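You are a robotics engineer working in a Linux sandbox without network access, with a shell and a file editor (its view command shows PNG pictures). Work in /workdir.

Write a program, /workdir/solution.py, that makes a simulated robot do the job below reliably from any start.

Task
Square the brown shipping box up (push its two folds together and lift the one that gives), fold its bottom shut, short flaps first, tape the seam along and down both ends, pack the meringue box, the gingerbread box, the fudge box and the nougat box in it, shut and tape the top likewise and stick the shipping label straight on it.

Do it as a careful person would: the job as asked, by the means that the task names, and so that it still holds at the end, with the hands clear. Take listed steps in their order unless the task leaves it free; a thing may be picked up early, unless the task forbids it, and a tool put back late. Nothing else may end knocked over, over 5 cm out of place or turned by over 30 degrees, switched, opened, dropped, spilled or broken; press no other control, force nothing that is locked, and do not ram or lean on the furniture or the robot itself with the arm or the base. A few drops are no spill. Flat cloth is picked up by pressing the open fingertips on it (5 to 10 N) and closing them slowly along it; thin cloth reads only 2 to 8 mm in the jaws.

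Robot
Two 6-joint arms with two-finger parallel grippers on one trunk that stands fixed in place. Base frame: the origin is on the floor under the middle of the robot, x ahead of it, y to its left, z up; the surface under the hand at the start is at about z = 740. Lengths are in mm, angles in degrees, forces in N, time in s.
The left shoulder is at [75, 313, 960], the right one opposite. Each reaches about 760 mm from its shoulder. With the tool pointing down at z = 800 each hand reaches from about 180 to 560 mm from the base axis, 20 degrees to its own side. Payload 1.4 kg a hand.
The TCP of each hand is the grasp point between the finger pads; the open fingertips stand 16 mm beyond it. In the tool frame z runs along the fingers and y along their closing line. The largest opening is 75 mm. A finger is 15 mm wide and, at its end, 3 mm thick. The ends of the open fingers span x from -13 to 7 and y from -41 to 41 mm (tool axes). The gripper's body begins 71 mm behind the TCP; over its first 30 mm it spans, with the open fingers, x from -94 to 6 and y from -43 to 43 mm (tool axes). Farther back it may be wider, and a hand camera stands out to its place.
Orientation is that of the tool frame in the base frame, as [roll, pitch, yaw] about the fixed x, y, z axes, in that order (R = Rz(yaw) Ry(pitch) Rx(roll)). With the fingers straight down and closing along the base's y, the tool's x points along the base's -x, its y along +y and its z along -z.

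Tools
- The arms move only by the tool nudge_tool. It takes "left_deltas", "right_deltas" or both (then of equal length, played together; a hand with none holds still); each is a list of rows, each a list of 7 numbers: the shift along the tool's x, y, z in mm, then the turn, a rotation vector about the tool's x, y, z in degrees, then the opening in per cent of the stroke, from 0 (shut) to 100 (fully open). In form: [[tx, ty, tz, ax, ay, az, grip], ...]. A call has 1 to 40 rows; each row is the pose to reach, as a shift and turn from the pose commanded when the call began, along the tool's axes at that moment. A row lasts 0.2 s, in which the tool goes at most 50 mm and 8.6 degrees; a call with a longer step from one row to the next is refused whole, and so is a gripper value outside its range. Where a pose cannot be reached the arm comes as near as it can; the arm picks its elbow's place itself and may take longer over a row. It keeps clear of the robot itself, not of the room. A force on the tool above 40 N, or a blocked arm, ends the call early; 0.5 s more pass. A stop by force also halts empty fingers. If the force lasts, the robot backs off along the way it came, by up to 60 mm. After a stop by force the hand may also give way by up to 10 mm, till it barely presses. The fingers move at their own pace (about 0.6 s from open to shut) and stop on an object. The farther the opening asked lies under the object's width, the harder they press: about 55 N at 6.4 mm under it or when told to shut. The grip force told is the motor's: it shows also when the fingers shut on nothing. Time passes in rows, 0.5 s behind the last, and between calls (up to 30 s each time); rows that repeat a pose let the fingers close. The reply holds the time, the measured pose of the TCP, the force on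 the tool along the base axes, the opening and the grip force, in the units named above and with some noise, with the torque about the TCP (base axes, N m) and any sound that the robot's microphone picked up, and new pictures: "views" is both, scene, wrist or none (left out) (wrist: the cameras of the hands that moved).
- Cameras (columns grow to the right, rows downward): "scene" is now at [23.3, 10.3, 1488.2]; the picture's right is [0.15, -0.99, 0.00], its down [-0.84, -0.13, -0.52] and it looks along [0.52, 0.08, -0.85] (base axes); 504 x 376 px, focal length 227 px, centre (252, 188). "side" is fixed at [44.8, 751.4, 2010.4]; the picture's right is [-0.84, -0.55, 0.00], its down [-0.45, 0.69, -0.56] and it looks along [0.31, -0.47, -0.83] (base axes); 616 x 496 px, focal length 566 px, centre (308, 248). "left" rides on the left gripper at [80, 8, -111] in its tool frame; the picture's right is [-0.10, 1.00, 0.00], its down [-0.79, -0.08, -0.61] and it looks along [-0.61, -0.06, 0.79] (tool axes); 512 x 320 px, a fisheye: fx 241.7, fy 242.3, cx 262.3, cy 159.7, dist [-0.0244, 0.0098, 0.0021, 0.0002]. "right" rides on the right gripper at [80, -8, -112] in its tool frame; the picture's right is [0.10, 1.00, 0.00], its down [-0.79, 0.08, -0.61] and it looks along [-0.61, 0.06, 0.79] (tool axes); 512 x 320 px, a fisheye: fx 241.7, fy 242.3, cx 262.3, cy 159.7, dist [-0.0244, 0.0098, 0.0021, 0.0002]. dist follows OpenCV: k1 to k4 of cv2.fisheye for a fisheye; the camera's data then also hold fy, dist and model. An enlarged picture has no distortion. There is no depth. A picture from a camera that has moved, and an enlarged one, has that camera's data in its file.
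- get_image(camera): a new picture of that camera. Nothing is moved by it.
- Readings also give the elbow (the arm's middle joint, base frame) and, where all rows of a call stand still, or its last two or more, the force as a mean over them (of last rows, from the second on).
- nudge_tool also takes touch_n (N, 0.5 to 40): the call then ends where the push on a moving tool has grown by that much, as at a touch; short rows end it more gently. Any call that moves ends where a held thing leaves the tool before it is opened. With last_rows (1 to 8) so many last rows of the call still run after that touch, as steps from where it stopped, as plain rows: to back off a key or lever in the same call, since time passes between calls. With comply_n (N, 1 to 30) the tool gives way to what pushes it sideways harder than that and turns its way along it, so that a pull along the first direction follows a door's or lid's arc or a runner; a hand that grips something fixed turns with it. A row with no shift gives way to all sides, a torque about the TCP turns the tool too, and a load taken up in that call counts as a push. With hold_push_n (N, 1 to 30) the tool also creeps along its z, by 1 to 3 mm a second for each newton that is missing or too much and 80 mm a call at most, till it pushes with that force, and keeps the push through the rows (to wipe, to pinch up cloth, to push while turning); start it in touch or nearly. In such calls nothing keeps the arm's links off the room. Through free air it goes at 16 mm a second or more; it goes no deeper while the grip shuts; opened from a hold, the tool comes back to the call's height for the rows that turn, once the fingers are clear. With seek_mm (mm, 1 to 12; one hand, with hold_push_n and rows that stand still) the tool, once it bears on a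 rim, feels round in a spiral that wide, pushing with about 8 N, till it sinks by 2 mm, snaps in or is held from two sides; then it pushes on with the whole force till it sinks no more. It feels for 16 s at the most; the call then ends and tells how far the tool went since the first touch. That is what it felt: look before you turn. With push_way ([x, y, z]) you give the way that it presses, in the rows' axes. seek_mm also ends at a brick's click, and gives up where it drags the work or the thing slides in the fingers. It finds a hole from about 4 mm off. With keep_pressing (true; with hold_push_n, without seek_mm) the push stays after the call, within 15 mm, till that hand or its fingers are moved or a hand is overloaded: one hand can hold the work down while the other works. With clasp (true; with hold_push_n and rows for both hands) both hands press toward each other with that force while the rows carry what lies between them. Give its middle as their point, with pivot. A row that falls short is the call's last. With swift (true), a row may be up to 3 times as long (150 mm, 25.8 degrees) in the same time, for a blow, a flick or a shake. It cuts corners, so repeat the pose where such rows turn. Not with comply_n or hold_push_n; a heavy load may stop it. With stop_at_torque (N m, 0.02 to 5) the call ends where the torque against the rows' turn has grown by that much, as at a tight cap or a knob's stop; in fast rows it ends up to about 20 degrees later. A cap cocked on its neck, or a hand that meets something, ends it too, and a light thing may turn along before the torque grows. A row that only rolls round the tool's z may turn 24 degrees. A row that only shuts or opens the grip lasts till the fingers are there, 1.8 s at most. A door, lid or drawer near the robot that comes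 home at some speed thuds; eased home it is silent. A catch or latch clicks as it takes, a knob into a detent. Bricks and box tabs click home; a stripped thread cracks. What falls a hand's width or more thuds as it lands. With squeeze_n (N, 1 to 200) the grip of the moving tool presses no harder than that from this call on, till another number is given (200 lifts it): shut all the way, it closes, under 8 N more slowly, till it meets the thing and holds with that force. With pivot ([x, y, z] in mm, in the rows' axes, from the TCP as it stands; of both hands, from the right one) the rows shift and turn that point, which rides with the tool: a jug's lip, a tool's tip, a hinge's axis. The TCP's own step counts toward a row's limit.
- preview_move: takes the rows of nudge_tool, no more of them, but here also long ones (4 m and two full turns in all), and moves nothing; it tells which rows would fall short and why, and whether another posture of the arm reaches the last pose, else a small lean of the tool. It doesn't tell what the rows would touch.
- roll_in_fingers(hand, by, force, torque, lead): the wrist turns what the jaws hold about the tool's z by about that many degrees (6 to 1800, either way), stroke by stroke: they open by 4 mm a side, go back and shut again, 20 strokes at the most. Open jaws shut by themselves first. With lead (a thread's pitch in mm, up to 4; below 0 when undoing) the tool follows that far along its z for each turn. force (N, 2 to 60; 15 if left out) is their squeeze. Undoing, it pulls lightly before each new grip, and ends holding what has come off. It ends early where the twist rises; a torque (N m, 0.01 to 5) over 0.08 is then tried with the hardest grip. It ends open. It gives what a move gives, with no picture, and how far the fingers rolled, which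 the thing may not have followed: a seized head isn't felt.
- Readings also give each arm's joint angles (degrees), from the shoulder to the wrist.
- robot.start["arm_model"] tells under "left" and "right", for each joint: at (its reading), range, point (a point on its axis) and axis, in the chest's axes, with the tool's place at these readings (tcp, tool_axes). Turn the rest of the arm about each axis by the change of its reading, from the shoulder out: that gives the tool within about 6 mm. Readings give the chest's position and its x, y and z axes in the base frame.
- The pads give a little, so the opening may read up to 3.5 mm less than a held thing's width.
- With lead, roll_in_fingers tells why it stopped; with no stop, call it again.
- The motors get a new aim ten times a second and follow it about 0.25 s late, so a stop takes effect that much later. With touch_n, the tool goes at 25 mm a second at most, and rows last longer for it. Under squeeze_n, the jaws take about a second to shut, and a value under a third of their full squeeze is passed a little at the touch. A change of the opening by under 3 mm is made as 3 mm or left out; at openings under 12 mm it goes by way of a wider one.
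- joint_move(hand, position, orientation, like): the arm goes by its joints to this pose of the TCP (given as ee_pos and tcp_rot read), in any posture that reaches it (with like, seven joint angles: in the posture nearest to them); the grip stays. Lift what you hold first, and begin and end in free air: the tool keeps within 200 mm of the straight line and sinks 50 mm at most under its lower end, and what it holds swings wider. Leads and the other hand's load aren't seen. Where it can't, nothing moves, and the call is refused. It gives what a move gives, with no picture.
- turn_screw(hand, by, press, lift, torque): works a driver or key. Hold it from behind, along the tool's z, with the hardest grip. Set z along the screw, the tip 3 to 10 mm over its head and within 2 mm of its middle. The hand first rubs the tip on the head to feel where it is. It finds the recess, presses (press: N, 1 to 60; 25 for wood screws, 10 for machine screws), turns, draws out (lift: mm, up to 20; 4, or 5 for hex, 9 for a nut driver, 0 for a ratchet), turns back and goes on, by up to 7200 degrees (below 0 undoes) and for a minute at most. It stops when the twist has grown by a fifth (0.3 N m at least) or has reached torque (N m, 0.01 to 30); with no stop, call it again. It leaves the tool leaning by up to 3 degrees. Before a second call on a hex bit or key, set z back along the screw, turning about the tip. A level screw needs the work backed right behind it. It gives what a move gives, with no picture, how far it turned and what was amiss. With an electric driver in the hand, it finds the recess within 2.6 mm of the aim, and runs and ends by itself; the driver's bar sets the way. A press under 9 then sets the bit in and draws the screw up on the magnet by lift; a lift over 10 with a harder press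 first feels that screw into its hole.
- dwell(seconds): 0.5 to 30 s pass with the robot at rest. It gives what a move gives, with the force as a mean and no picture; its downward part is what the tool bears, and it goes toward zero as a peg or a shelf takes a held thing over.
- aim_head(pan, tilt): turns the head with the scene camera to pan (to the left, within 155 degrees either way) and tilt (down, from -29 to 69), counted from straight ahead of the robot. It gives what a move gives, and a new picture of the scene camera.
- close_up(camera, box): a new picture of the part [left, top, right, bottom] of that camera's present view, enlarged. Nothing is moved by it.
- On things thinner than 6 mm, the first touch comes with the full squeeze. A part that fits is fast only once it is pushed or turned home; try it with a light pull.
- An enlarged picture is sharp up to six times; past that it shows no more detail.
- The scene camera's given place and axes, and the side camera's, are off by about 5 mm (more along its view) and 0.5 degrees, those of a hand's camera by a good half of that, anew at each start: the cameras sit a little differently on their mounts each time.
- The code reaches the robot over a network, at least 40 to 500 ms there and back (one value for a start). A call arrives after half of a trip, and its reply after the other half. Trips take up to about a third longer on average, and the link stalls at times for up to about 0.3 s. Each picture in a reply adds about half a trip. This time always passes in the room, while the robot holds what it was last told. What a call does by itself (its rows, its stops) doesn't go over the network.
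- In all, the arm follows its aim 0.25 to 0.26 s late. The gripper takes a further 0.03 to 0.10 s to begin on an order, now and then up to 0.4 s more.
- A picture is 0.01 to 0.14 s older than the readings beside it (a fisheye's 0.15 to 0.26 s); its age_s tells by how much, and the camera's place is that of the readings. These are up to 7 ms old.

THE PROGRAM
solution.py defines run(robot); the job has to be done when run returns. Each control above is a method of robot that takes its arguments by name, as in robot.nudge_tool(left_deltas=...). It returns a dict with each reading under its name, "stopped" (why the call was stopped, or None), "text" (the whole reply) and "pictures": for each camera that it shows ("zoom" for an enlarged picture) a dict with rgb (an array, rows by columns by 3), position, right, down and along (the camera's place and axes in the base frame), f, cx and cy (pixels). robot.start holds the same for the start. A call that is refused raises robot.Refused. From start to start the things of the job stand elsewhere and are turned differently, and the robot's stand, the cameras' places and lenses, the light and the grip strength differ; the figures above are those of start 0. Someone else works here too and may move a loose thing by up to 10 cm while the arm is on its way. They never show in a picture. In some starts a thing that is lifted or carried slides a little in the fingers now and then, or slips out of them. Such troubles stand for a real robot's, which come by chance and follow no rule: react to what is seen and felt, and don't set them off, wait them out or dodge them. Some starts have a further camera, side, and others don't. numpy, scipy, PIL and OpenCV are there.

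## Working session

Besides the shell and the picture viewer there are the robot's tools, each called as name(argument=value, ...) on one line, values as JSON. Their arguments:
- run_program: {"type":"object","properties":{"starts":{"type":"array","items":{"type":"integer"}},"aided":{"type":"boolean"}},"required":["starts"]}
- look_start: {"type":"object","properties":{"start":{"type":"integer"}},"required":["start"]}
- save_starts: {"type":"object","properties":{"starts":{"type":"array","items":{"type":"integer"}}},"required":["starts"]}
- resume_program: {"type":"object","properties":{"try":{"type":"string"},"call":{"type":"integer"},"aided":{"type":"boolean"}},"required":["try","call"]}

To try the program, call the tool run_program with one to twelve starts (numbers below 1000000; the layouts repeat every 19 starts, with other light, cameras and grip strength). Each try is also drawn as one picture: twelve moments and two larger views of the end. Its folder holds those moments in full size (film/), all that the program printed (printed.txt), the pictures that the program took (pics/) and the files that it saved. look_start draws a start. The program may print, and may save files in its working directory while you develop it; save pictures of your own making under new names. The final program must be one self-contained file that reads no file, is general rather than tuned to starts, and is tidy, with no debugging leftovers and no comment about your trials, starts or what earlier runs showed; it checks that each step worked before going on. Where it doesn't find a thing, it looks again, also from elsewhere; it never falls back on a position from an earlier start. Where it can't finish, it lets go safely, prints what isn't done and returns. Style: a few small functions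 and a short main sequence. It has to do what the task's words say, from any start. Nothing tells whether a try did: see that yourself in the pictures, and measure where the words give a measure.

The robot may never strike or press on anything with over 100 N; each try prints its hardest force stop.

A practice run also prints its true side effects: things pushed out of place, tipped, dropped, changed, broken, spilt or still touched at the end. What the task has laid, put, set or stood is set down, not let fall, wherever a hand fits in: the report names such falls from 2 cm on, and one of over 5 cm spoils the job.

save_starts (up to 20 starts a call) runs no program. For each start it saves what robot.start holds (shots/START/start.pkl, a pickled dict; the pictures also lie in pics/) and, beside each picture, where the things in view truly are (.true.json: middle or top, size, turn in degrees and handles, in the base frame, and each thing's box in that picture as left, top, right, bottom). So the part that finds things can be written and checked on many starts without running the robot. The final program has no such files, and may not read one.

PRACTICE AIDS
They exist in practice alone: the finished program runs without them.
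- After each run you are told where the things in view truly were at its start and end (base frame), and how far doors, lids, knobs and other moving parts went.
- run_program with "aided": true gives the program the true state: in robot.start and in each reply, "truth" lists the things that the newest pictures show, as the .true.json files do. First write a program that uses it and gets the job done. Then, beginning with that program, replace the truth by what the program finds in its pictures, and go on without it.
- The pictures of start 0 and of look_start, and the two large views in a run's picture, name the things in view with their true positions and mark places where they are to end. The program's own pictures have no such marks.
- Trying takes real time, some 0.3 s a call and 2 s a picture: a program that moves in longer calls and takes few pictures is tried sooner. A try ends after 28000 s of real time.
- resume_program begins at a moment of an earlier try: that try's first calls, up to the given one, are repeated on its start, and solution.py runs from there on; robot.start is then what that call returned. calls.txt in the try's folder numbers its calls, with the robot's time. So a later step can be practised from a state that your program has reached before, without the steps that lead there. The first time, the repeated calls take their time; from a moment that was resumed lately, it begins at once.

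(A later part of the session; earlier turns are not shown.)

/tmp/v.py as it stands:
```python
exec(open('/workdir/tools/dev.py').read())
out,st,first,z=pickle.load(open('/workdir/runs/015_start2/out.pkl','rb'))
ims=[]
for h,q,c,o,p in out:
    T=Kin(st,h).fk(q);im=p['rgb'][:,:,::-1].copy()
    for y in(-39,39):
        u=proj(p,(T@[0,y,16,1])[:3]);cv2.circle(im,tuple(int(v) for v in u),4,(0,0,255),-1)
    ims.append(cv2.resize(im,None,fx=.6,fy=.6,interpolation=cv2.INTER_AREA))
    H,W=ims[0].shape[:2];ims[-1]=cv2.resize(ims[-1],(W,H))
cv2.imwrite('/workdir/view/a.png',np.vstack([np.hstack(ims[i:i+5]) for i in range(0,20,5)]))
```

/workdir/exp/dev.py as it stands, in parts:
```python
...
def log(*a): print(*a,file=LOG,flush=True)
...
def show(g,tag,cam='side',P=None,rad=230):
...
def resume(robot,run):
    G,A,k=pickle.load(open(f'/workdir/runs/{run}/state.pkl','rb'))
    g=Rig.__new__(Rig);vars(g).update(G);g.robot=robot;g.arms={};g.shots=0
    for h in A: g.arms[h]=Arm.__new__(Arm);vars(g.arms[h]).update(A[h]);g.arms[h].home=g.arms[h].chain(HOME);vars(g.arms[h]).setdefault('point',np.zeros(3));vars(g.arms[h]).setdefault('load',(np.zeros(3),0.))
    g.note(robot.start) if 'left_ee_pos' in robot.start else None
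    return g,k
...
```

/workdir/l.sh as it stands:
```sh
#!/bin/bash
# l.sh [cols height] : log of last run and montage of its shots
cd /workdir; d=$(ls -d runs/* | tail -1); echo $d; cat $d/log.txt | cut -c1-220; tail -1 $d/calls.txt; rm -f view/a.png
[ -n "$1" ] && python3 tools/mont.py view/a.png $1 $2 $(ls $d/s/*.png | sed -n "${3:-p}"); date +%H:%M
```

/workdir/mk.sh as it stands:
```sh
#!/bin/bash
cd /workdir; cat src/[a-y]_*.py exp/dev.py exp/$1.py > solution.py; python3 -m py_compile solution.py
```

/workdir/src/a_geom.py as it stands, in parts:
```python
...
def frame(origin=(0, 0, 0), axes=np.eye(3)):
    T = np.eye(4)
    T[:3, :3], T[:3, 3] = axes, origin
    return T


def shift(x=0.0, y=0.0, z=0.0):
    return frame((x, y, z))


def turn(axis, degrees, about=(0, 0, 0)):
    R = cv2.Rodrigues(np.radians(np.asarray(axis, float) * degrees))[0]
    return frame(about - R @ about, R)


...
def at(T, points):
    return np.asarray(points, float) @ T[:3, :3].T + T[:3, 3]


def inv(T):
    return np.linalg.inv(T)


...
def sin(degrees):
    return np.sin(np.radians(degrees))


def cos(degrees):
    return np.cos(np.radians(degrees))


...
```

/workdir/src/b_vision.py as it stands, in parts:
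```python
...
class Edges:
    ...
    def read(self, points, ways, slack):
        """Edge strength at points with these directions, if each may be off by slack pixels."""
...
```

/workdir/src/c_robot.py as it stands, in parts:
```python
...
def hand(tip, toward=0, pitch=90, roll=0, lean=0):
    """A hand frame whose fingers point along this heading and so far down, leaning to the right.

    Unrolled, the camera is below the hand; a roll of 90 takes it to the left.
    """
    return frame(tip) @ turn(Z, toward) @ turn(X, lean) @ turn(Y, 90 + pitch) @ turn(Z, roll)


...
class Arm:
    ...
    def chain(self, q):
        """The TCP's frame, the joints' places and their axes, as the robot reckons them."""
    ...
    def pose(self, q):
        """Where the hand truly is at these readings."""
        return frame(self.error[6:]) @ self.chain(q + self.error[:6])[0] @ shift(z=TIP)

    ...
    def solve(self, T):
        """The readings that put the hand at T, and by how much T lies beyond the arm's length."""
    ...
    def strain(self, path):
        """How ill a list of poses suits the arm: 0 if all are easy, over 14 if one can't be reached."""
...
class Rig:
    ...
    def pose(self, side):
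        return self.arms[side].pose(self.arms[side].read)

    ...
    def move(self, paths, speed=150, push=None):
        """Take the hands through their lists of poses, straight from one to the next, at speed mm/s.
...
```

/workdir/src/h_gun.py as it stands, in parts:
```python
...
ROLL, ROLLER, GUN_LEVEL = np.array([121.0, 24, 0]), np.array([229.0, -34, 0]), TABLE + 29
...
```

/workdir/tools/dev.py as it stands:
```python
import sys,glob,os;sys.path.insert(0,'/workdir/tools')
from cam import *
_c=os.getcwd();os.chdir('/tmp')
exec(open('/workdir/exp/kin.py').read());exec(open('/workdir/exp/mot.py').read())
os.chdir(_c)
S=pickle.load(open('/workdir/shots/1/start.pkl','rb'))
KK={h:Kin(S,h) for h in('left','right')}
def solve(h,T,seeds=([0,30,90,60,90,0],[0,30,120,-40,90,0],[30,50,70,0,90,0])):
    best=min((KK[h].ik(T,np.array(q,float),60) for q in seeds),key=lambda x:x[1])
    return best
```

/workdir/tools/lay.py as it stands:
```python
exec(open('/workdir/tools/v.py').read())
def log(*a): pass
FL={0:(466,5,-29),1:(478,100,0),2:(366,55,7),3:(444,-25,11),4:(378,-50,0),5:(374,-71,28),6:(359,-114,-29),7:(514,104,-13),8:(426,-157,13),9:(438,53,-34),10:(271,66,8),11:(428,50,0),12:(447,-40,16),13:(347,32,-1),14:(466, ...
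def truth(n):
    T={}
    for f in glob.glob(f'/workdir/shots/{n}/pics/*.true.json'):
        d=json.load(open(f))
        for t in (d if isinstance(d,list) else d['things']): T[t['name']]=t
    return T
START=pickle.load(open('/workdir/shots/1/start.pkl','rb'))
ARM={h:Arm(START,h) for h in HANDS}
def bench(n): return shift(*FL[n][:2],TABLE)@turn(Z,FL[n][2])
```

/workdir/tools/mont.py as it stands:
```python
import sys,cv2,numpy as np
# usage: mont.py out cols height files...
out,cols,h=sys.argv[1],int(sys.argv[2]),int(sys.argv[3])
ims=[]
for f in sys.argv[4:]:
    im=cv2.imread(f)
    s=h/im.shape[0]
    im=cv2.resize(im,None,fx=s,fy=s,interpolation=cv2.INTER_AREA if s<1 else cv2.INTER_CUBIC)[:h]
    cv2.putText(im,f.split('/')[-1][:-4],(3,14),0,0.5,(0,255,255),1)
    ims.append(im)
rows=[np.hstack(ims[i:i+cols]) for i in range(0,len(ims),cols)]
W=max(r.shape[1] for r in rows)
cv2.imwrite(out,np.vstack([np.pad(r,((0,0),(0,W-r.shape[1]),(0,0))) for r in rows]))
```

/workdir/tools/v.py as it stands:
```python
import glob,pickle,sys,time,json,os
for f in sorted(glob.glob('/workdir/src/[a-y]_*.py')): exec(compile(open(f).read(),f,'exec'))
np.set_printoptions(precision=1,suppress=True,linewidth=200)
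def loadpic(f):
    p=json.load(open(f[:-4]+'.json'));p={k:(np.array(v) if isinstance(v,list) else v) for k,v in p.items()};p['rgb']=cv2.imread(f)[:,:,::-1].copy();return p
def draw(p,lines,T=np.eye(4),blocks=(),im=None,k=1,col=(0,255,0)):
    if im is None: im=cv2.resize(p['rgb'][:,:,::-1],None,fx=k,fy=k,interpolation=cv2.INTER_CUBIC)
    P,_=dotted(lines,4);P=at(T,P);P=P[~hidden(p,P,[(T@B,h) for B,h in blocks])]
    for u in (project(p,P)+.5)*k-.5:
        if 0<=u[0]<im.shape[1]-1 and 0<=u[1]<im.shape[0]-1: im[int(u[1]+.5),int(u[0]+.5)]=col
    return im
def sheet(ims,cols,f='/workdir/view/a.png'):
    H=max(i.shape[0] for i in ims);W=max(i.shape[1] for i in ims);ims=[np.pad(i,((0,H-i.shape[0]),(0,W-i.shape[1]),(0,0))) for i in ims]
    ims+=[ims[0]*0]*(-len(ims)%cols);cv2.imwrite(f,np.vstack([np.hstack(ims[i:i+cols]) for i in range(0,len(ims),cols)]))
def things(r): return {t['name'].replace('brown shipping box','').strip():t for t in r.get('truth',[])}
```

resume_program(try="056_start1", call=394, aided=true)

```text
start 1: the program ran to its end; ended at 762 s after 17 calls; force stops 0; side effects: order gun is still touched; picture: runs/057_start1/film.png
truly, at the start (base frame, mm): meringue box middle [409.0, 337.0, 761.0], turned -169.0 degrees; brown shipping box inside top [433.0, 180.0, 823.0], turned -90.0 degrees; gingerbread box middle [401.0, 509.0, 757.0], turned -46.0 degrees; fudge box middle [491.0, -370.0, 755.0], turned 93.0 degrees; nougat box middle [379.0, -408.0, 754.0], turned 130.0 degrees; shipping label middle [583.0, 400.0, 815.0], turned -90.0 degrees; short toadstool stem middle [448.0, -570.0, 777.0], turned -90.0 degrees; tall toadstool stem middle [498.0, -620.0, 788.0], turned -90.0 degrees; chocolate fir middle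 [548.0, -570.0, 795.0], turned -90.0 degrees; red tape gun middle [486.0, -204.0, 769.0], turned -2.0 degrees; short toadstool stem middle [448.0, -670.0, 777.0], turned -90.0 degrees; chocolate fir middle [548.0, -620.0, 795.0], turned -90.0 degrees; cake pillar middle [598.0, -570.0, 801.0], turned -90.0 degrees; drying block middle [523.0, -645.0, 754.0], turned -90.0 degrees; chocolate fir middle [548.0, -670.0, 795.0], turned -90.0 degrees; cake pillar middle [598.0, -620.0, 801.0], turned -90.0 degrees
truly, at the end (base frame, mm): brown shipping box middle [413.0, -42.0, 871.0], turned -69.0 degrees; meringue box middle [409.0, 338.0, 761.0], turned -168.0 degrees; brown shipping box inside top [489.0, -13.0, 916.0], turned -69.0 degrees; gingerbread box middle [401.0, 509.0, 757.0], turned -46.0 degrees; fudge box middle [491.0, -370.0, 755.0], turned 93.0 degrees; nougat box middle [379.0, -408.0, 754.0], turned 130.0 degrees; shipping label middle [583.0, 400.0, 815.0], turned -90.0 degrees; red tape gun middle [508.0, -71.0, 1197.0], turned -76.0 degrees; brown shipping box front bottom flap middle [451.0, -28.0, 922.0], turned to 90.2 degrees (shut 90.0, open 0.0); brown shipping box back bottom flap middle [528.0, 0.0, 922.0], turned to 90.2 degrees (shut 90.0, open 0.0); brown shipping box right bottom flap middle [515.0, -80.0, 918.0], turned to 89.9 degrees (shut 90.0, open 0.0); brown shipping box left bottom flap middle [464.0, 53.0, 918.0], turned to 89.9 degrees (shut 90.0, open 0.0); brown shipping box right wall middle [529.0, -119.0, 871.0], turned to 89.4 degrees (shut 90.0, open 0.0); brown shipping box back wall middle [566.0, 14.0, 871.0], turned to 90.6 degrees (shut 90.0, open 0.0); brown shipping box left wall middle [450.0, 91.0, 871.0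], turned to 89.4 degrees (shut 90.0, open 0.0); label feeder middle [609.0, 400.0, 777.0], turned -90.0 degrees
truly, parts that move: brown shipping box left bottom flap turns from 90 (shut) to 0 (open) degrees: 90 at the start, 89.9 to 90 on the way, 89.9 at the end; brown shipping box left wall turns from 90 (shut) to 0 (open) degrees: 89.4 at the start, 89.4 to 89.4 on the way, 89.4 at the end; brown shipping box front bottom flap turns from 90 (shut) to 0 (open) degrees: 90.3 at the start, 90.2 to 90.3 on the way, 90.2 at the end; brown shipping box back bottom flap turns from 90 (shut) to 0 (open) degrees: 90.3 at the start, 90.2 to 90.3 on the way, 90.2 at the end; brown shipping box back wall turns from 90 (shut) to 0 (open) degrees: 90.6 at the start, 90.6 to 90.6 on the way, 90.6 at the end; brown shipping box left top flap turns from 90 (shut) to 0 (open) degrees: 0 at the start, 0 to 0 on the way, 0 at the end; brown shipping box right bottom flap turns from 90 (shut) to 0 (open) degrees: 90 at the start, 89.9 to 90 on the way, 89.9 at the end; brown shipping box front top flap turns from 90 (shut) to 0 (open) degrees: -1.1 at the start, -1.4 to -0.4 on the way, -0.4 at the end
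```

```bash
cd /workdir && ./l.sh 5 300 | sed 's/| tips.*//'
```

```text
runs/057_start1
s126_z-55_e35 | bbf=90 bw=91 fbf=90 lbf=90 lw=89 rbf=90 | in [483.0, 3.0, 916.0] -70.0 | box [406.0, -25.0, 871.0] 90 
   roller [128.9   2.1 -54.2] F [-15.6  11.1  -4.1] []
s122_z-55_e45 | bbf=90 bw=91 fbf=90 lbf=90 lw=89 rbf=90 | in [483.0, 3.0, 916.0] -70.0 | box [406.0, -25.0, 871.0] 90 
   roller [126.6   1.6 -68. ] F [13.6 -9.9 -4.9] []
s122_z-55_e55 | bbf=90 bw=91 fbf=90 lbf=90 lw=89 rbf=90 | in [483.0, 3.0, 916.0] -70.0 | box [406.0, -25.0, 871.0] 90 
   roller [125.8   0.6 -65.9] F [12.3 -8.7 -4.3] []
s122_z-55_e65 | bbf=90 bw=91 fbf=90 lbf=90 lw=89 rbf=90 | in [485.0, -4.0, 916.0] -70.0 | box [409.0, -32.0, 871.0] 90 
   roller [129.7   1.4 -62.8] F [11.2 -7.8 -3.5] []
s130_z-60_e75 | bbf=90 bw=91 fbf=90 lbf=90 lw=89 rbf=90 | in [489.0, -13.0, 916.0] -69.0 | box [413.0, -42.0, 871.0] 90 
   roller [137.8   0.8 -66.1] F [ 9.5 -9.  -4. ] []
s170_z-40_e75 | bbf=90 bw=91 fbf=90 lbf=90 lw=89 rbf=90 | in [489.0, -13.0, 916.0] -69.0 | box [413.0, -42.0, 871.0] 90 
   roller [173.1   0.6 -34.5] F [-10.5   9.2  -7.3] []
s200_z30_e75 | bbf=90 bw=91 fbf=90 lbf=90 lw=89 rbf=90 | in [489.0, -13.0, 916.0] -69.0 | box [413.0, -42.0, 871.0] 90 
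   roller [203.4  -2.   37.7] F [-13.2  10.3 -10.3] ['heard: snap']
end | bbf=90 bw=91 fbf=90 lbf=90 lw=89 rbf=90 rw=89 | in [489.0, -13.0, 916.0] -69.0 | box [413.0, -42.0, 871.0] 90 
end | bbf=90 bw=91 fbf=90 lbf=90 lw=89 rbf=90 rw=89 | in [489.0, -13.0, 916.0] -69.0 | box [413.0, -42.0, 871.0] 90 
411 762.1 s close_up
09:59
```

View /workdir/view/a.png

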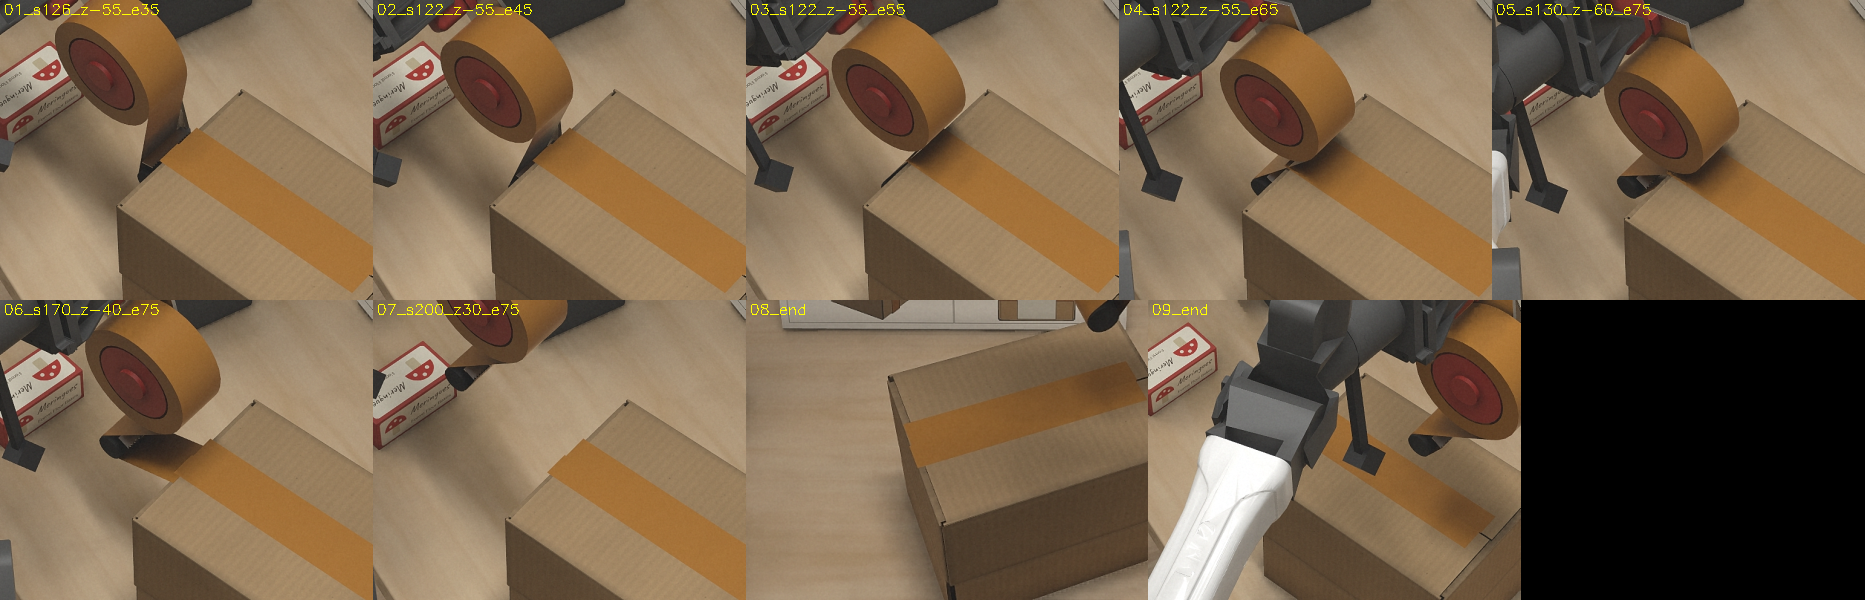

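```bash
cd /workdir && python3 - <<'E'
import cv2,numpy as np
a=cv2.imread('runs/057_start1/s/08_end.png');b=cv2.imread('runs/057_start1/s/06_s170_z-40_e75.png');c=cv2.imread('runs/057_start1/s/07_s200_z30_e75.png')
print(a.shape,b.shape)
f=lambda im,x,y,w,h,k:cv2.resize(im[y:y+h,x:x+w],None,fx=k,fy=k,interpolation=cv2.INTER_CUBIC)
cv2.imwrite('view/a.png',np.hstack([f(a,150,80,150,200,3),f(b,130,150,250,200,3)]))
E
```

```text
(376, 504, 3) (496, 616, 3)
```

View /workdir/view/a.png

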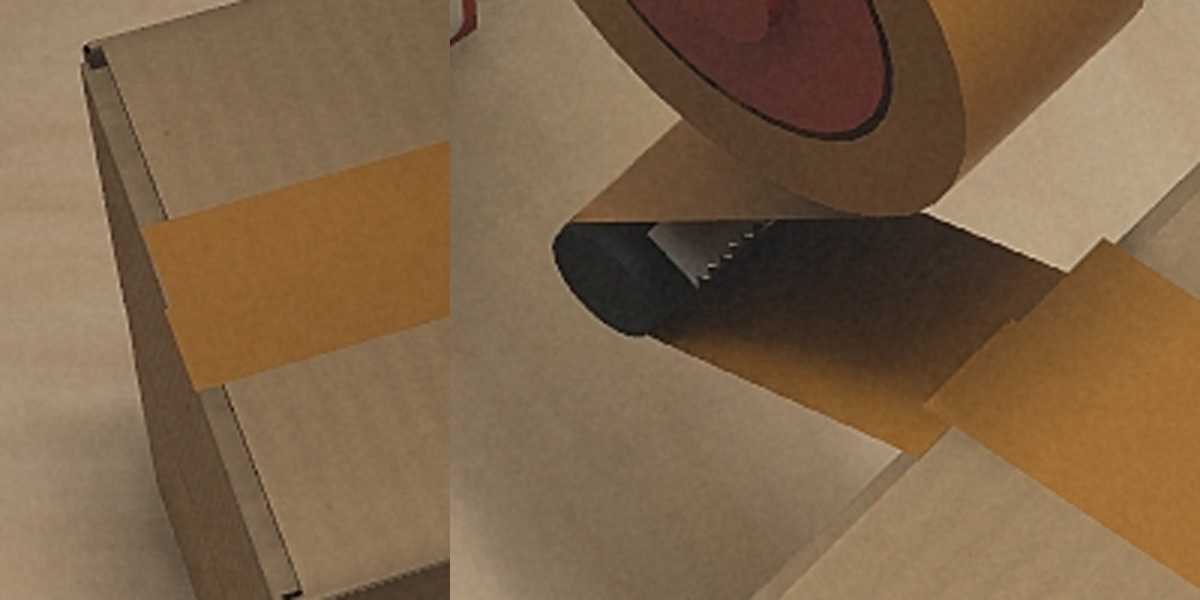

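```bash
cd /workdir
cat > exp/e30.py <<'E'
def gun_at(S,s,z,e): return S@frame((s,0,z),np.array([[-cos(e),0,-sin(e)],[-sin(e),0,cos(e)],[0,1,0]]).T)@frame(-ROLLER)
def run(robot):
    g,k=resume(robot,'055_start1');g.focus=np.array([470,-30,930.]);g.cam='scene'
    seat,B,S0,H=k['seat'],k['B'],k['S'],k['H'];a=g.arms['right']
    def go(s,z,e,fs,fz,speed=40,cam=None):
        g.move({'right':gun_at(S,s,z,e)@B},speed=speed,push={'right':S[:3,:3]@(fs,0,fz)})
        log((s,z,e,fs),'roller',at(inv(S)@g.pose('right'),a.point),'F',S[:3,:3].T@g.last['right_force'],[l for l in g.last['text'].splitlines() if 'heard' in l])
        if cam: show(g,'s%d_z%d_e%d'%(s,z,e),cam,P=at(S,(-115,0,-30)),rad=110)
    g.watch=None
    for y,e,f in ((-52,97,9),(0,112,3),(52,112,9)):
        S=S0@shift(y=y)
        go(-145,-60,e,0,0);go(-126,-60,e,0,0);go(-126,-60,e,f,0);go(-126,-25,e,f,0,20);go(-126,-25,e,0,0);go(-165,-20,e,0,0,cam='scene')
        go(-200,-20,e,0,0);go(-230,20,e,0,0);go(-260,80,e,0,0,80)
    g.move({'right':gun_at(S,-330,150,100)@B},speed=100)
    show(g,'end','side',P=at(S0,(-115,0,-30)),rad=110)
E
./mk.sh e30
```

```text
(no output)
```

resume_program(try="055_start1", call=371, aided=true)

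```text
start 1: the program ran to its end; ended at 763 s after 32 calls; force stops 0; side effects: order back bottom is still touched; order front bottom is still touched; order gun is still touched; picture: runs/058_start1/film.png
truly, at the start (base frame, mm): meringue box middle [409.0, 337.0, 761.0], turned -169.0 degrees; brown shipping box inside top [433.0, 180.0, 823.0], turned -90.0 degrees; gingerbread box middle [401.0, 509.0, 757.0], turned -46.0 degrees; fudge box middle [491.0, -370.0, 755.0], turned 93.0 degrees; nougat box middle [379.0, -408.0, 754.0], turned 130.0 degrees; shipping label middle [583.0, 400.0, 815.0], turned -90.0 degrees; short toadstool stem middle [448.0, -570.0, 777.0], turned -90.0 degrees; tall toadstool stem middle [498.0, -620.0, 788.0], turned -90.0 degrees; chocolate fir middle [548.0, -570.0, 795.0], turned -90.0 degrees; red tape gun middle [486.0, -204.0, 769.0], turned -2.0 degrees; short toadstool stem middle [448.0, -670.0, 777.0], turned -90.0 degrees; chocolate fir middle [548.0, -620.0, 795.0], turned -90.0 degrees; cake pillar middle [598.0, -570.0, 801.0], turned -90.0 degrees; drying block middle [523.0, -645.0, 754.0], turned -90.0 degrees; chocolate fir middle [548.0, -670.0, 795.0], turned -90.0 degrees; cake pillar middle [598.0, -620.0, 801.0], turned -90.0 degrees
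truly, at the end (base frame, mm): brown shipping box middle [407.0, -23.0, 871.0], turned -70.0 degrees; meringue box middle [409.0, 338.0, 761.0], turned -168.0 degrees; brown shipping box inside top [484.0, 4.0, 916.0], turned -70.0 degrees; gingerbread box middle [401.0, 509.0, 757.0], turned -46.0 degrees; fudge box middle [491.0, -370.0, 755.0], turned 93.0 degrees; nougat box middle [379.0, -408.0, 754.0], turned 130.0 degrees; shipping label middle [583.0, 400.0, 815.0], turned -90.0 degrees; brown shipping box left bottom flap middle [460.0, 71.0, 918.0], turned to 90.0 degrees (shut 90.0, open 0.0); brown shipping box left wall middle [447.0, 109.0, 871.0], turned to 89.4 degrees (shut 90.0, open 0.0); red tape gun middle [558.0, -391.0, 1205.0], turned 110.0 degrees; brown shipping box front bottom flap middle [445.0, -9.0, 922.0], turned to 90.3 degrees (shut 90.0, open 0.0); brown shipping box back bottom flap middle [523.0, 17.0, 922.0], turned to 90.2 degrees (shut 90.0, open 0.0); brown shipping box back wall middle [561.0, 30.0, 871.0], turned to 90.6 degrees (shut 90.0, open 0.0); brown shipping box right bottom flap middle [508.0, -63.0, 918.0], turned to 90.0 degrees (shut 90.0, open 0.0); brown shipping box left top flap middle [447.0, 109.0, 784.0], turned to 0.0 degrees (shut 90.0, open 0.0); brown shipping box front top flap middle [406.0, -23.0, 780.0], turned to -1.2 degrees (shut 90.0, open 0.0)
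truly, parts that move: brown shipping box left bottom flap turns from 90 (shut) to 0 (open) degrees: 90 at the start, 90 to 90 on the way, 90 at the end; brown shipping box left wall turns from 90 (shut) to 0 (open) degrees: 89.4 at the start, 89.4 to 89.4 on the way, 89.4 at the end; brown shipping box front bottom flap turns from 90 (shut) to 0 (open) degrees: 90.3 at the start, 90.3 to 90.3 on the way, 90.3 at the end; brown shipping box back bottom flap turns from 90 (shut) to 0 (open) degrees: 90.3 at the start, 90.2 to 90.3 on the way, 90.2 at the end; brown shipping box back wall turns from 90 (shut) to 0 (open) degrees: 90.6 at the start, 90.6 to 90.6 on the way, 90.6 at the end; brown shipping box left top flap turns from 90 (shut) to 0 (open) degrees: 0 at the start, 0 to 0 on the way, 0 at the end; brown shipping box right bottom flap turns from 90 (shut) to 0 (open) degrees: 90 at the start, 90 to 90 on the way, 90 at the end; brown shipping box front top flap turns from 90 (shut) to 0 (open) degrees: -1.1 at the start, -1.4 to -1.1 on the way, -1.2 at the end
```

```bash
cd /workdir && ./l.sh 4 340 | sed 's/| tips.*//'
```

```text
runs/058_start1
(-145, -60, 97, 0) roller [-144.6    3.4  -62.9] F [ 0.6 11.  -5.2] []
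(-126, -60, 97, 0) roller [-125.2    2.2  -62.8] F [-1.8 -4.4 -2.8] []
(-126, -60, 97, 9) roller [-117.7    2.6  -62.2] F [-9.5 -4.2 -3.5] []
(-126, -25, 97, 9) roller [-116.6    7.9  -45.7] F [ -9.4   0.2 -11.6] []
(-126, -25, 97, 0) roller [-122.4    6.1  -42.2] F [-1.2 -1.1 -9.5] []
(-165, -20, 97, 0) roller [-162.6    1.2  -26.6] F [ 1.9  8.9 -7.2] []
s-165_z-20_e97 | bbf=90 bw=91 fbf=90 ftf=-1 lbf=90 lw=89 rbf=90 | in [484.0, 5.0, 916.0] -70.0 | box [407.0, -23.0, 871.0] 90 
(-200, -20, 97, 0) roller [-196.4    2.1  -22.4] F [ 3.  10.4 -7.8] []
(-230, 20, 97, 0) roller [-226.1   -0.9   23. ] F [ 4.7 10.3 -8.3] []
(-260, 80, 97, 0) roller [-257.7   -3.6   83.7] F [  6.   10.7 -10.7] []
(-145, -60, 112, 0) roller [-145.8    3.4  -66.5] F [-2.9 -0.7  0.5] []
(-126, -60, 112, 0) roller [-125.7    2.7  -68.9] F [-3.7 -8.6 -5.1] []
(-126, -60, 112, 3) roller [-124.1    3.6  -69.1] F [-7.4 -8.  -5. ] []
(-126, -25, 112, 3) roller [-124.1    2.5  -36.6] F [ -4.1   0.1 -10.4] []
(-126, -25, 112, 0) roller [-125.6    2.1  -36.4] F [  0.2  -1.  -10.2] []
(-165, -20, 112, 0) roller [-162.5    1.6  -23.1] F [ 4.3  8.7 -6.6] []
s-165_z-20_e112 | bbf=90 bw=91 fbf=90 ftf=-1 lbf=90 lw=89 rbf=90 | in [484.0, 5.0, 916.0] -70.0 | box [407.0, -23.0, 871.0] 90 
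(-200, -20, 112, 0) roller [-197.8    1.1  -22.3] F [ 5.1  8.4 -5.6] []
(-230, 20, 112, 0) roller [-228.8   -1.3   20.9] F [ 6.   8.  -7.3] []
(-260, 80, 112, 0) roller [-260.8   -3.2   82.1] F [ 5.9  7.7 -9.5] []
(-145, -60, 112, 0) roller [-143.5    5.5  -68.3] F [-4.1 -6.7 -3.5] []
(-126, -60, 112, 0) roller [-126.7    3.2  -66.4] F [-4.2 -7.5 -4.4] []
(-126, -60, 112, 9) roller [-122.1    2.8  -64.9] F [-11.6  -5.4  -3.5] []
(-126, -25, 112, 9) roller [-120.6    5.   -36.4] F [ -8.8   0.1 -11.6] []
(-126, -25, 112, 0) roller [-124.8    2.8  -33.8] F [ -0.4   0.7 -10.2] []
(-165, -20, 112, 0) roller [-162.9    0.9  -24.5] F [ 4.8  7.9 -7.2] []
s-165_z-20_e112 | bbf=90 bw=91 fbf=90 ftf=-1 lbf=90 lw=89 rbf=90 | in [484.0, 4.0, 916.0] -70.0 | box [407.0, -23.0, 871.0] 90 
(-200, -20, 112, 0) roller [-196.     2.4  -26. ] F [ 5.5  6.9 -6.9] []
(-230, 20, 112, 0) roller [-228.6   -0.9   18.2] F [ 5.9  7.1 -8.3] []
(-260, 80, 112, 0) roller [-260.3   -3.3   79.8] F [ 6.9  6.8 -7.9] []
end | bbf=90 bw=91 fbf=90 ftf=-1 lbf=90 lw=89 rbf=90 | in [484.0, 4.0, 916.0] -70.0 | box [407.0, -23.0, 871.0] 90 
403 762.5 s close_up
10:03
```

View /workdir/view/a.png

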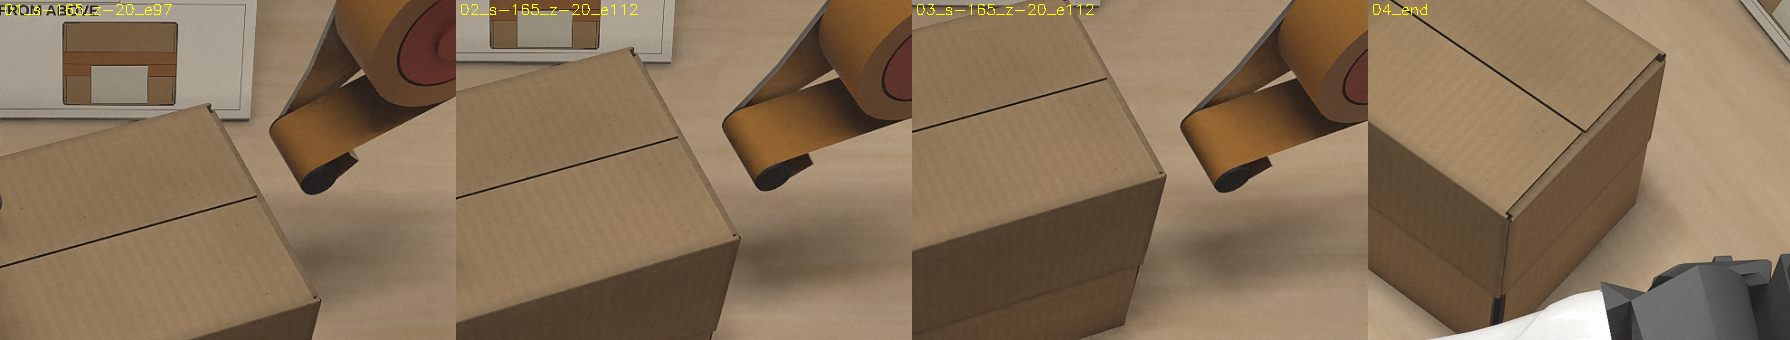

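```bash
cd /workdir && sed -i 's/for y,e,f in ((-52,97,9),(0,112,3),(52,112,9)):/for y,e,f in ((-52,125,5),(0,138,5),(52,155,5)):/; s/go(-145,-60,e,0,0);go/go(-165,-50,e,0,0,80);go(-145,-60,e,0,0);go/' exp/e30.py && ./mk.sh e30
```

```text
(no output)
```

resume_program(try="055_start1", call=371, aided=true)

```text
start 1: the program ran to its end; ended at 766 s after 35 calls; force stops 0; side effects: order back bottom is still touched; order front bottom is still touched; order gun is still touched; picture: runs/059_start1/film.png
truly, at the start (base frame, mm): meringue box middle [409.0, 337.0, 761.0], turned -169.0 degrees; brown shipping box inside top [433.0, 180.0, 823.0], turned -90.0 degrees; gingerbread box middle [401.0, 509.0, 757.0], turned -46.0 degrees; fudge box middle [491.0, -370.0, 755.0], turned 93.0 degrees; nougat box middle [379.0, -408.0, 754.0], turned 130.0 degrees; shipping label middle [583.0, 400.0, 815.0], turned -90.0 degrees; short toadstool stem middle [448.0, -570.0, 777.0], turned -90.0 degrees; tall toadstool stem middle [498.0, -620.0, 788.0], turned -90.0 degrees; chocolate fir middle [548.0, -570.0, 795.0], turned -90.0 degrees; red tape gun middle [486.0, -204.0, 769.0], turned -2.0 degrees; short toadstool stem middle [448.0, -670.0, 777.0], turned -90.0 degrees; chocolate fir middle [548.0, -620.0, 795.0], turned -90.0 degrees; cake pillar middle [598.0, -570.0, 801.0], turned -90.0 degrees; drying block middle [523.0, -645.0, 754.0], turned -90.0 degrees; chocolate fir middle [548.0, -670.0, 795.0], turned -90.0 degrees; cake pillar middle [598.0, -620.0, 801.0], turned -90.0 degrees
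truly, at the end (base frame, mm): brown shipping box middle [407.0, -23.0, 871.0], turned -70.0 degrees; meringue box middle [409.0, 338.0, 761.0], turned -168.0 degrees; brown shipping box inside top [484.0, 4.0, 916.0], turned -70.0 degrees; gingerbread box middle [401.0, 509.0, 757.0], turned -46.0 degrees; fudge box middle [491.0, -370.0, 755.0], turned 93.0 degrees; nougat box middle [379.0, -408.0, 754.0], turned 130.0 degrees; shipping label middle [583.0, 400.0, 815.0], turned -90.0 degrees; brown shipping box left bottom flap middle [460.0, 71.0, 918.0], turned to 90.0 degrees (shut 90.0, open 0.0); brown shipping box left wall middle [446.0, 109.0, 871.0], turned to 89.4 degrees (shut 90.0, open 0.0); red tape gun middle [561.0, -399.0, 1199.0], turned 112.0 degrees; brown shipping box front bottom flap middle [445.0, -9.0, 922.0], turned to 90.3 degrees (shut 90.0, open 0.0); brown shipping box back bottom flap middle [523.0, 17.0, 922.0], turned to 90.2 degrees (shut 90.0, open 0.0); brown shipping box back wall middle [561.0, 30.0, 871.0], turned to 90.6 degrees (shut 90.0, open 0.0); brown shipping box right bottom flap middle [508.0, -63.0, 918.0], turned to 90.0 degrees (shut 90.0, open 0.0); brown shipping box left top flap middle [447.0, 109.0, 784.0], turned to 0.0 degrees (shut 90.0, open 0.0); brown shipping box front top flap middle [406.0, -23.0, 780.0], turned to -1.1 degrees (shut 90.0, open 0.0)
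truly, parts that move: brown shipping box left bottom flap turns from 90 (shut) to 0 (open) degrees: 90 at the start, 90 to 90 on the way, 90 at the end; brown shipping box left wall turns from 90 (shut) to 0 (open) degrees: 89.4 at the start, 89.4 to 89.4 on the way, 89.4 at the end; brown shipping box front bottom flap turns from 90 (shut) to 0 (open) degrees: 90.3 at the start, 90.3 to 90.3 on the way, 90.3 at the end; brown shipping box back bottom flap turns from 90 (shut) to 0 (open) degrees: 90.3 at the start, 90.2 to 90.3 on the way, 90.2 at the end; brown shipping box back wall turns from 90 (shut) to 0 (open) degrees: 90.6 at the start, 90.6 to 90.6 on the way, 90.6 at the end; brown shipping box left top flap turns from 90 (shut) to 0 (open) degrees: 0 at the start, 0 to 0 on the way, 0 at the end; brown shipping box right bottom flap turns from 90 (shut) to 0 (open) degrees: 90 at the start, 90 to 90 on the way, 90 at the end; brown shipping box front top flap turns from 90 (shut) to 0 (open) degrees: -1.1 at the start, -1.4 to -1.1 on the way, -1.1 at the end
```

```bash
cd /workdir && ./l.sh 4 340 | sed 's/| tips.*//'
```

```text
runs/059_start1
(-165, -50, 125, 0) roller [-166.4    4.   -57.1] F [ 5.2  9.5 -2.7] []
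(-145, -60, 125, 0) roller [-145.1    1.7  -61.7] F [-3.3 -4.4 -1.2] []
(-126, -60, 125, 0) roller [-126.5    3.2  -70. ] F [-4.  -8.3 -5.6] []
(-126, -60, 125, 5) roller [-123.2    2.8  -69.8] F [-9.6 -8.2 -5.7] []
(-126, -25, 125, 5) roller [-122.5    3.1  -39.8] F [ -5.1  -0.1 -10.7] []
(-126, -25, 125, 0) roller [-125.5    1.6  -39.2] F [-1.8 -1.1 -9.5] []
(-165, -20, 125, 0) roller [-163.2    0.2  -19.4] F [ 6.1  9.7 -4.8] []
s-165_z-20_e125 | bbf=90 bw=91 fbf=90 ftf=-1 lbf=90 lw=89 rbf=90 | in [484.0, 5.0, 916.0] -70.0 | box [407.0, -23.0, 871.0] 90 
(-200, -20, 125, 0) roller [-197.6    0.6  -20.1] F [ 6.  10.5 -4.3] []
(-230, 20, 125, 0) roller [-227.6   -0.6   21. ] F [ 6.8 10.5 -6.4] []
(-260, 80, 125, 0) roller [-258.7   -3.2   83.4] F [ 8.3 10.2 -8. ] []
(-165, -50, 138, 0) roller [-165.2    3.4  -56.4] F [-0.3  0.   0. ] []
(-145, -60, 138, 0) roller [-145.7    1.3  -63.6] F [-1.7 -0.1  0.9] []
(-126, -60, 138, 0) roller [-127.8    1.7  -71.8] F [-6.  -7.7 -7.7] []
(-126, -60, 138, 5) roller [-124.5    2.8  -71.3] F [-10.3  -6.6  -7.8] []
(-126, -25, 138, 5) roller [-124.7    0.9  -36.3] F [ -6.1   0.3 -11.2] ['heard: rip']
(-126, -25, 138, 0) roller [-127.3   -0.7  -36.2] F [ -0.2   0.2 -10. ] []
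(-165, -20, 138, 0) roller [-163.8   -0.5  -22.2] F [ 5.8  9.  -3.9] []
s-165_z-20_e138 | bbf=90 bw=91 fbf=90 ftf=-1 lbf=90 lw=89 rbf=90 | in [484.0, 5.0, 916.0] -70.0 | box [407.0, -23.0, 871.0] 90 
(-200, -20, 138, 0) roller [-198.8   -0.3  -19.8] F [ 6.2  7.3 -3.1] []
(-230, 20, 138, 0) roller [-227.3   -1.3   13.6] F [ 2.1  1.3 -9.6] ['heard: snap']
(-260, 80, 138, 0) roller [-259.7   -3.3   71.6] F [ 5.3  4.8 -7.4] []
(-165, -50, 155, 0) roller [-163.5    1.7  -57.2] F [-2.2  0.2  0.8] []
(-145, -60, 155, 0) roller [-143.6    2.   -62. ] F [-2.1 -0.7  0.9] []
(-126, -60, 155, 0) roller [-128.9   -0.7  -67.8] F [-6.4 -4.5 -8.4] []
(-126, -60, 155, 5) roller [-126.6    0.2  -67.7] F [-9.7 -3.1 -8.9] []
(-126, -25, 155, 5) roller [-127.2   -1.8  -34. ] F [ -7.9  -1.9 -10.3] []
(-126, -25, 155, 0) roller [-128.3   -2.9  -33.9] F [ -4.   -1.7 -10.4] []
(-165, -20, 155, 0) roller [-163.4   -0.2  -21.2] F [ 5.6  5.1 -0.9] []
s-165_z-20_e155 | bbf=90 bw=91 fbf=90 ftf=-1 lbf=90 lw=89 rbf=90 | in [484.0, 4.0, 916.0] -70.0 | box [407.0, -23.0, 871.0] 90 
(-200, -20, 155, 0) roller [-198.4   -0.5  -21.5] F [ 7.1  4.5 -2.5] []
(-230, 20, 155, 0) roller [-228.8   -1.1    9.6] F [ 1.9 -0.6 -9.2] []
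(-260, 80, 155, 0) roller [-258.7   -2.2   68.3] F [ 1.1  0.3 -9.2] []
end | bbf=90 bw=91 fbf=90 ftf=-1 lbf=90 lw=89 rbf=90 | in [484.0, 4.0, 916.0] -70.0 | box [407.0, -23.0, 871.0] 90 
406 765.7 s close_up
10:06
```

View /workdir/view/a.png

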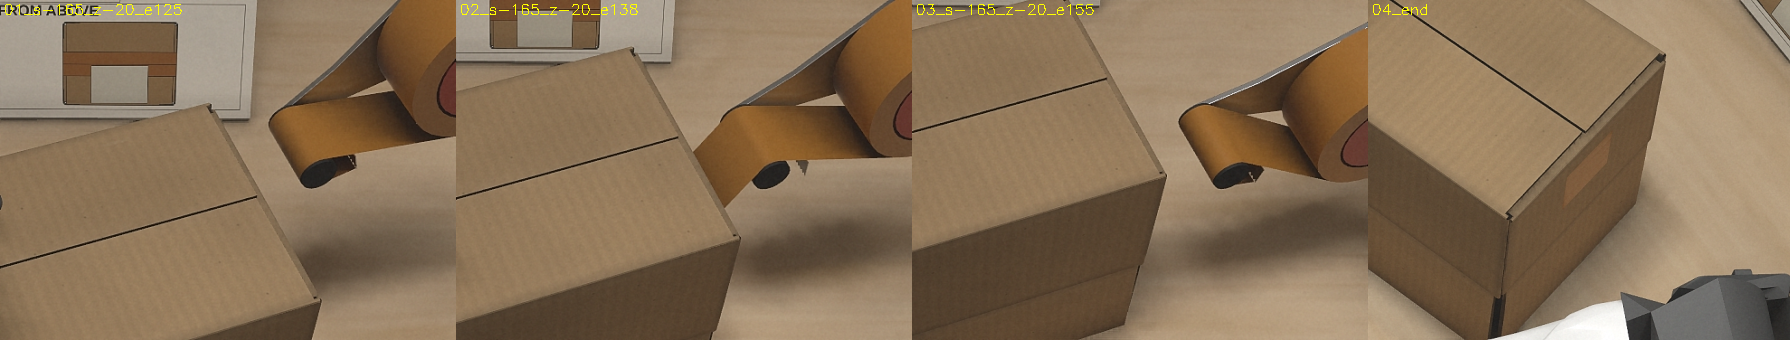

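```bash
cd /workdir
cat > /tmp/s4.py <<'E'
exec(open('/workdir/tools/lay.py').read())
def gun_at(S,s,z,e): return S@frame((s,0,z),np.array([[-cos(e),0,-sin(e)],[-sin(e),0,cos(e)],[0,1,0]]).T)@frame(-ROLLER)
B=hand((45,0,-10),0,85,180)
def pts(a,T):
    q,_=a.solve(T);P=a.chain(q)[1];t=np.linspace(0,1,12)[:,None]
    L=[P[i]+(P[i+1]-P[i])*t for i in range(1,5)]+[at(T,np.array([0,0,-186])+t*(0,0,110)),at(T,np.array([0,0,-140])+t*(100,0,0))]
    return np.vstack(L)
for x,y,yaw in ((469,0,19),(469,-60,19),(480,-60,30),(450,-120,15)):
  seat=shift(x,y,871)@turn(Z,yaw);S=seat@shift(z=55)@turn(Z,90)
  G=[gun_at(S,*k) for k in ((95,12,40),(126,-60,35),(126,-60,65))]
  print(x,y,yaw,'right strain',[round(ARM['right'].strain(gun_at(S,*k)@B)) for k in ((-140,-60,138),(-126,0,130),(-20,12,80),(95,12,40),(126,-60,35),(126,-60,15),(126,-60,65))])
  res=[]
  for ty in (-60,-30,0):
   for tw in (0,-30,-60,-90):
    for p in (45,55,65,75):
     for r in (0,-45,45,-90,90):
      H=seat@hand((0,ty,55),tw,p,r);s=ARM['left'].strain([H,shift(z=40)@H])
      if s>5: continue
      L=pts(ARM['left'],H);d=min(np.linalg.norm(L[:,None]-pts(ARM['right'],g@B),axis=2).min() for g in G)
      gp=np.vstack([at(g,[ROLL,(0,0,0),(-60,0,0)]) for g in G]);dg=np.linalg.norm(L[:,None]-gp,axis=2).min()
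      res.append((round(min(d,dg)),round(d),round(dg),ty,tw,p,r))
  print(sorted(res)[::-1][:6])
E
python3 /tmp/s4.py
```

```text
469 0 19 right strain [0, 0, 0, 0, 0, 3, 0]
[(37, 37, 131, 0, 0, 45, -45), (35, 35, 63, 0, -60, 65, 90), (34, 34, 129, -30, -30, 45, 0), (34, 34, 96, -30, -30, 45, 45), (34, 34, 92, 0, -30, 45, 45), (32, 32, 103, 0, -30, 45, 0)]
469 -60 19 right strain [0, 0, 0, 0, 0, 3, 0]
[(41, 47, 41, 0, -90, 55, -90), (39, 44, 39, -30, -90, 45, -90), (37, 37, 46, 0, -60, 55, -90), (34, 34, 43, 0, -90, 55, -45), (34, 34, 39, -30, -90, 45, -45), (33, 33, 65, 0, -60, 65, -90)]
480 -60 30 right strain [0, 0, 0, 0, 12, 32, 0]
[(62, 62, 63, -30, -60, 55, -90), (61, 61, 63, 0, -60, 55, -45), (56, 56, 72, -30, -60, 45, -45), (55, 55, 59, -30, -60, 65, -90), (55, 55, 58, 0, -60, 65, -45), (54, 71, 54, 0, -60, 65, -90)]
450 -120 15 right strain [0, 0, 0, 0, 0, 5, 0]
[(39, 39, 46, 0, -60, 55, -90), (37, 49, 37, 0, -90, 55, -90), (37, 40, 37, -30, -90, 45, -90), (35, 35, 39, -30, -90, 45, -45), (32, 32, 56, 0, -60, 45, -45), (32, 32, 32, 0, -60, 45, -90)]
```

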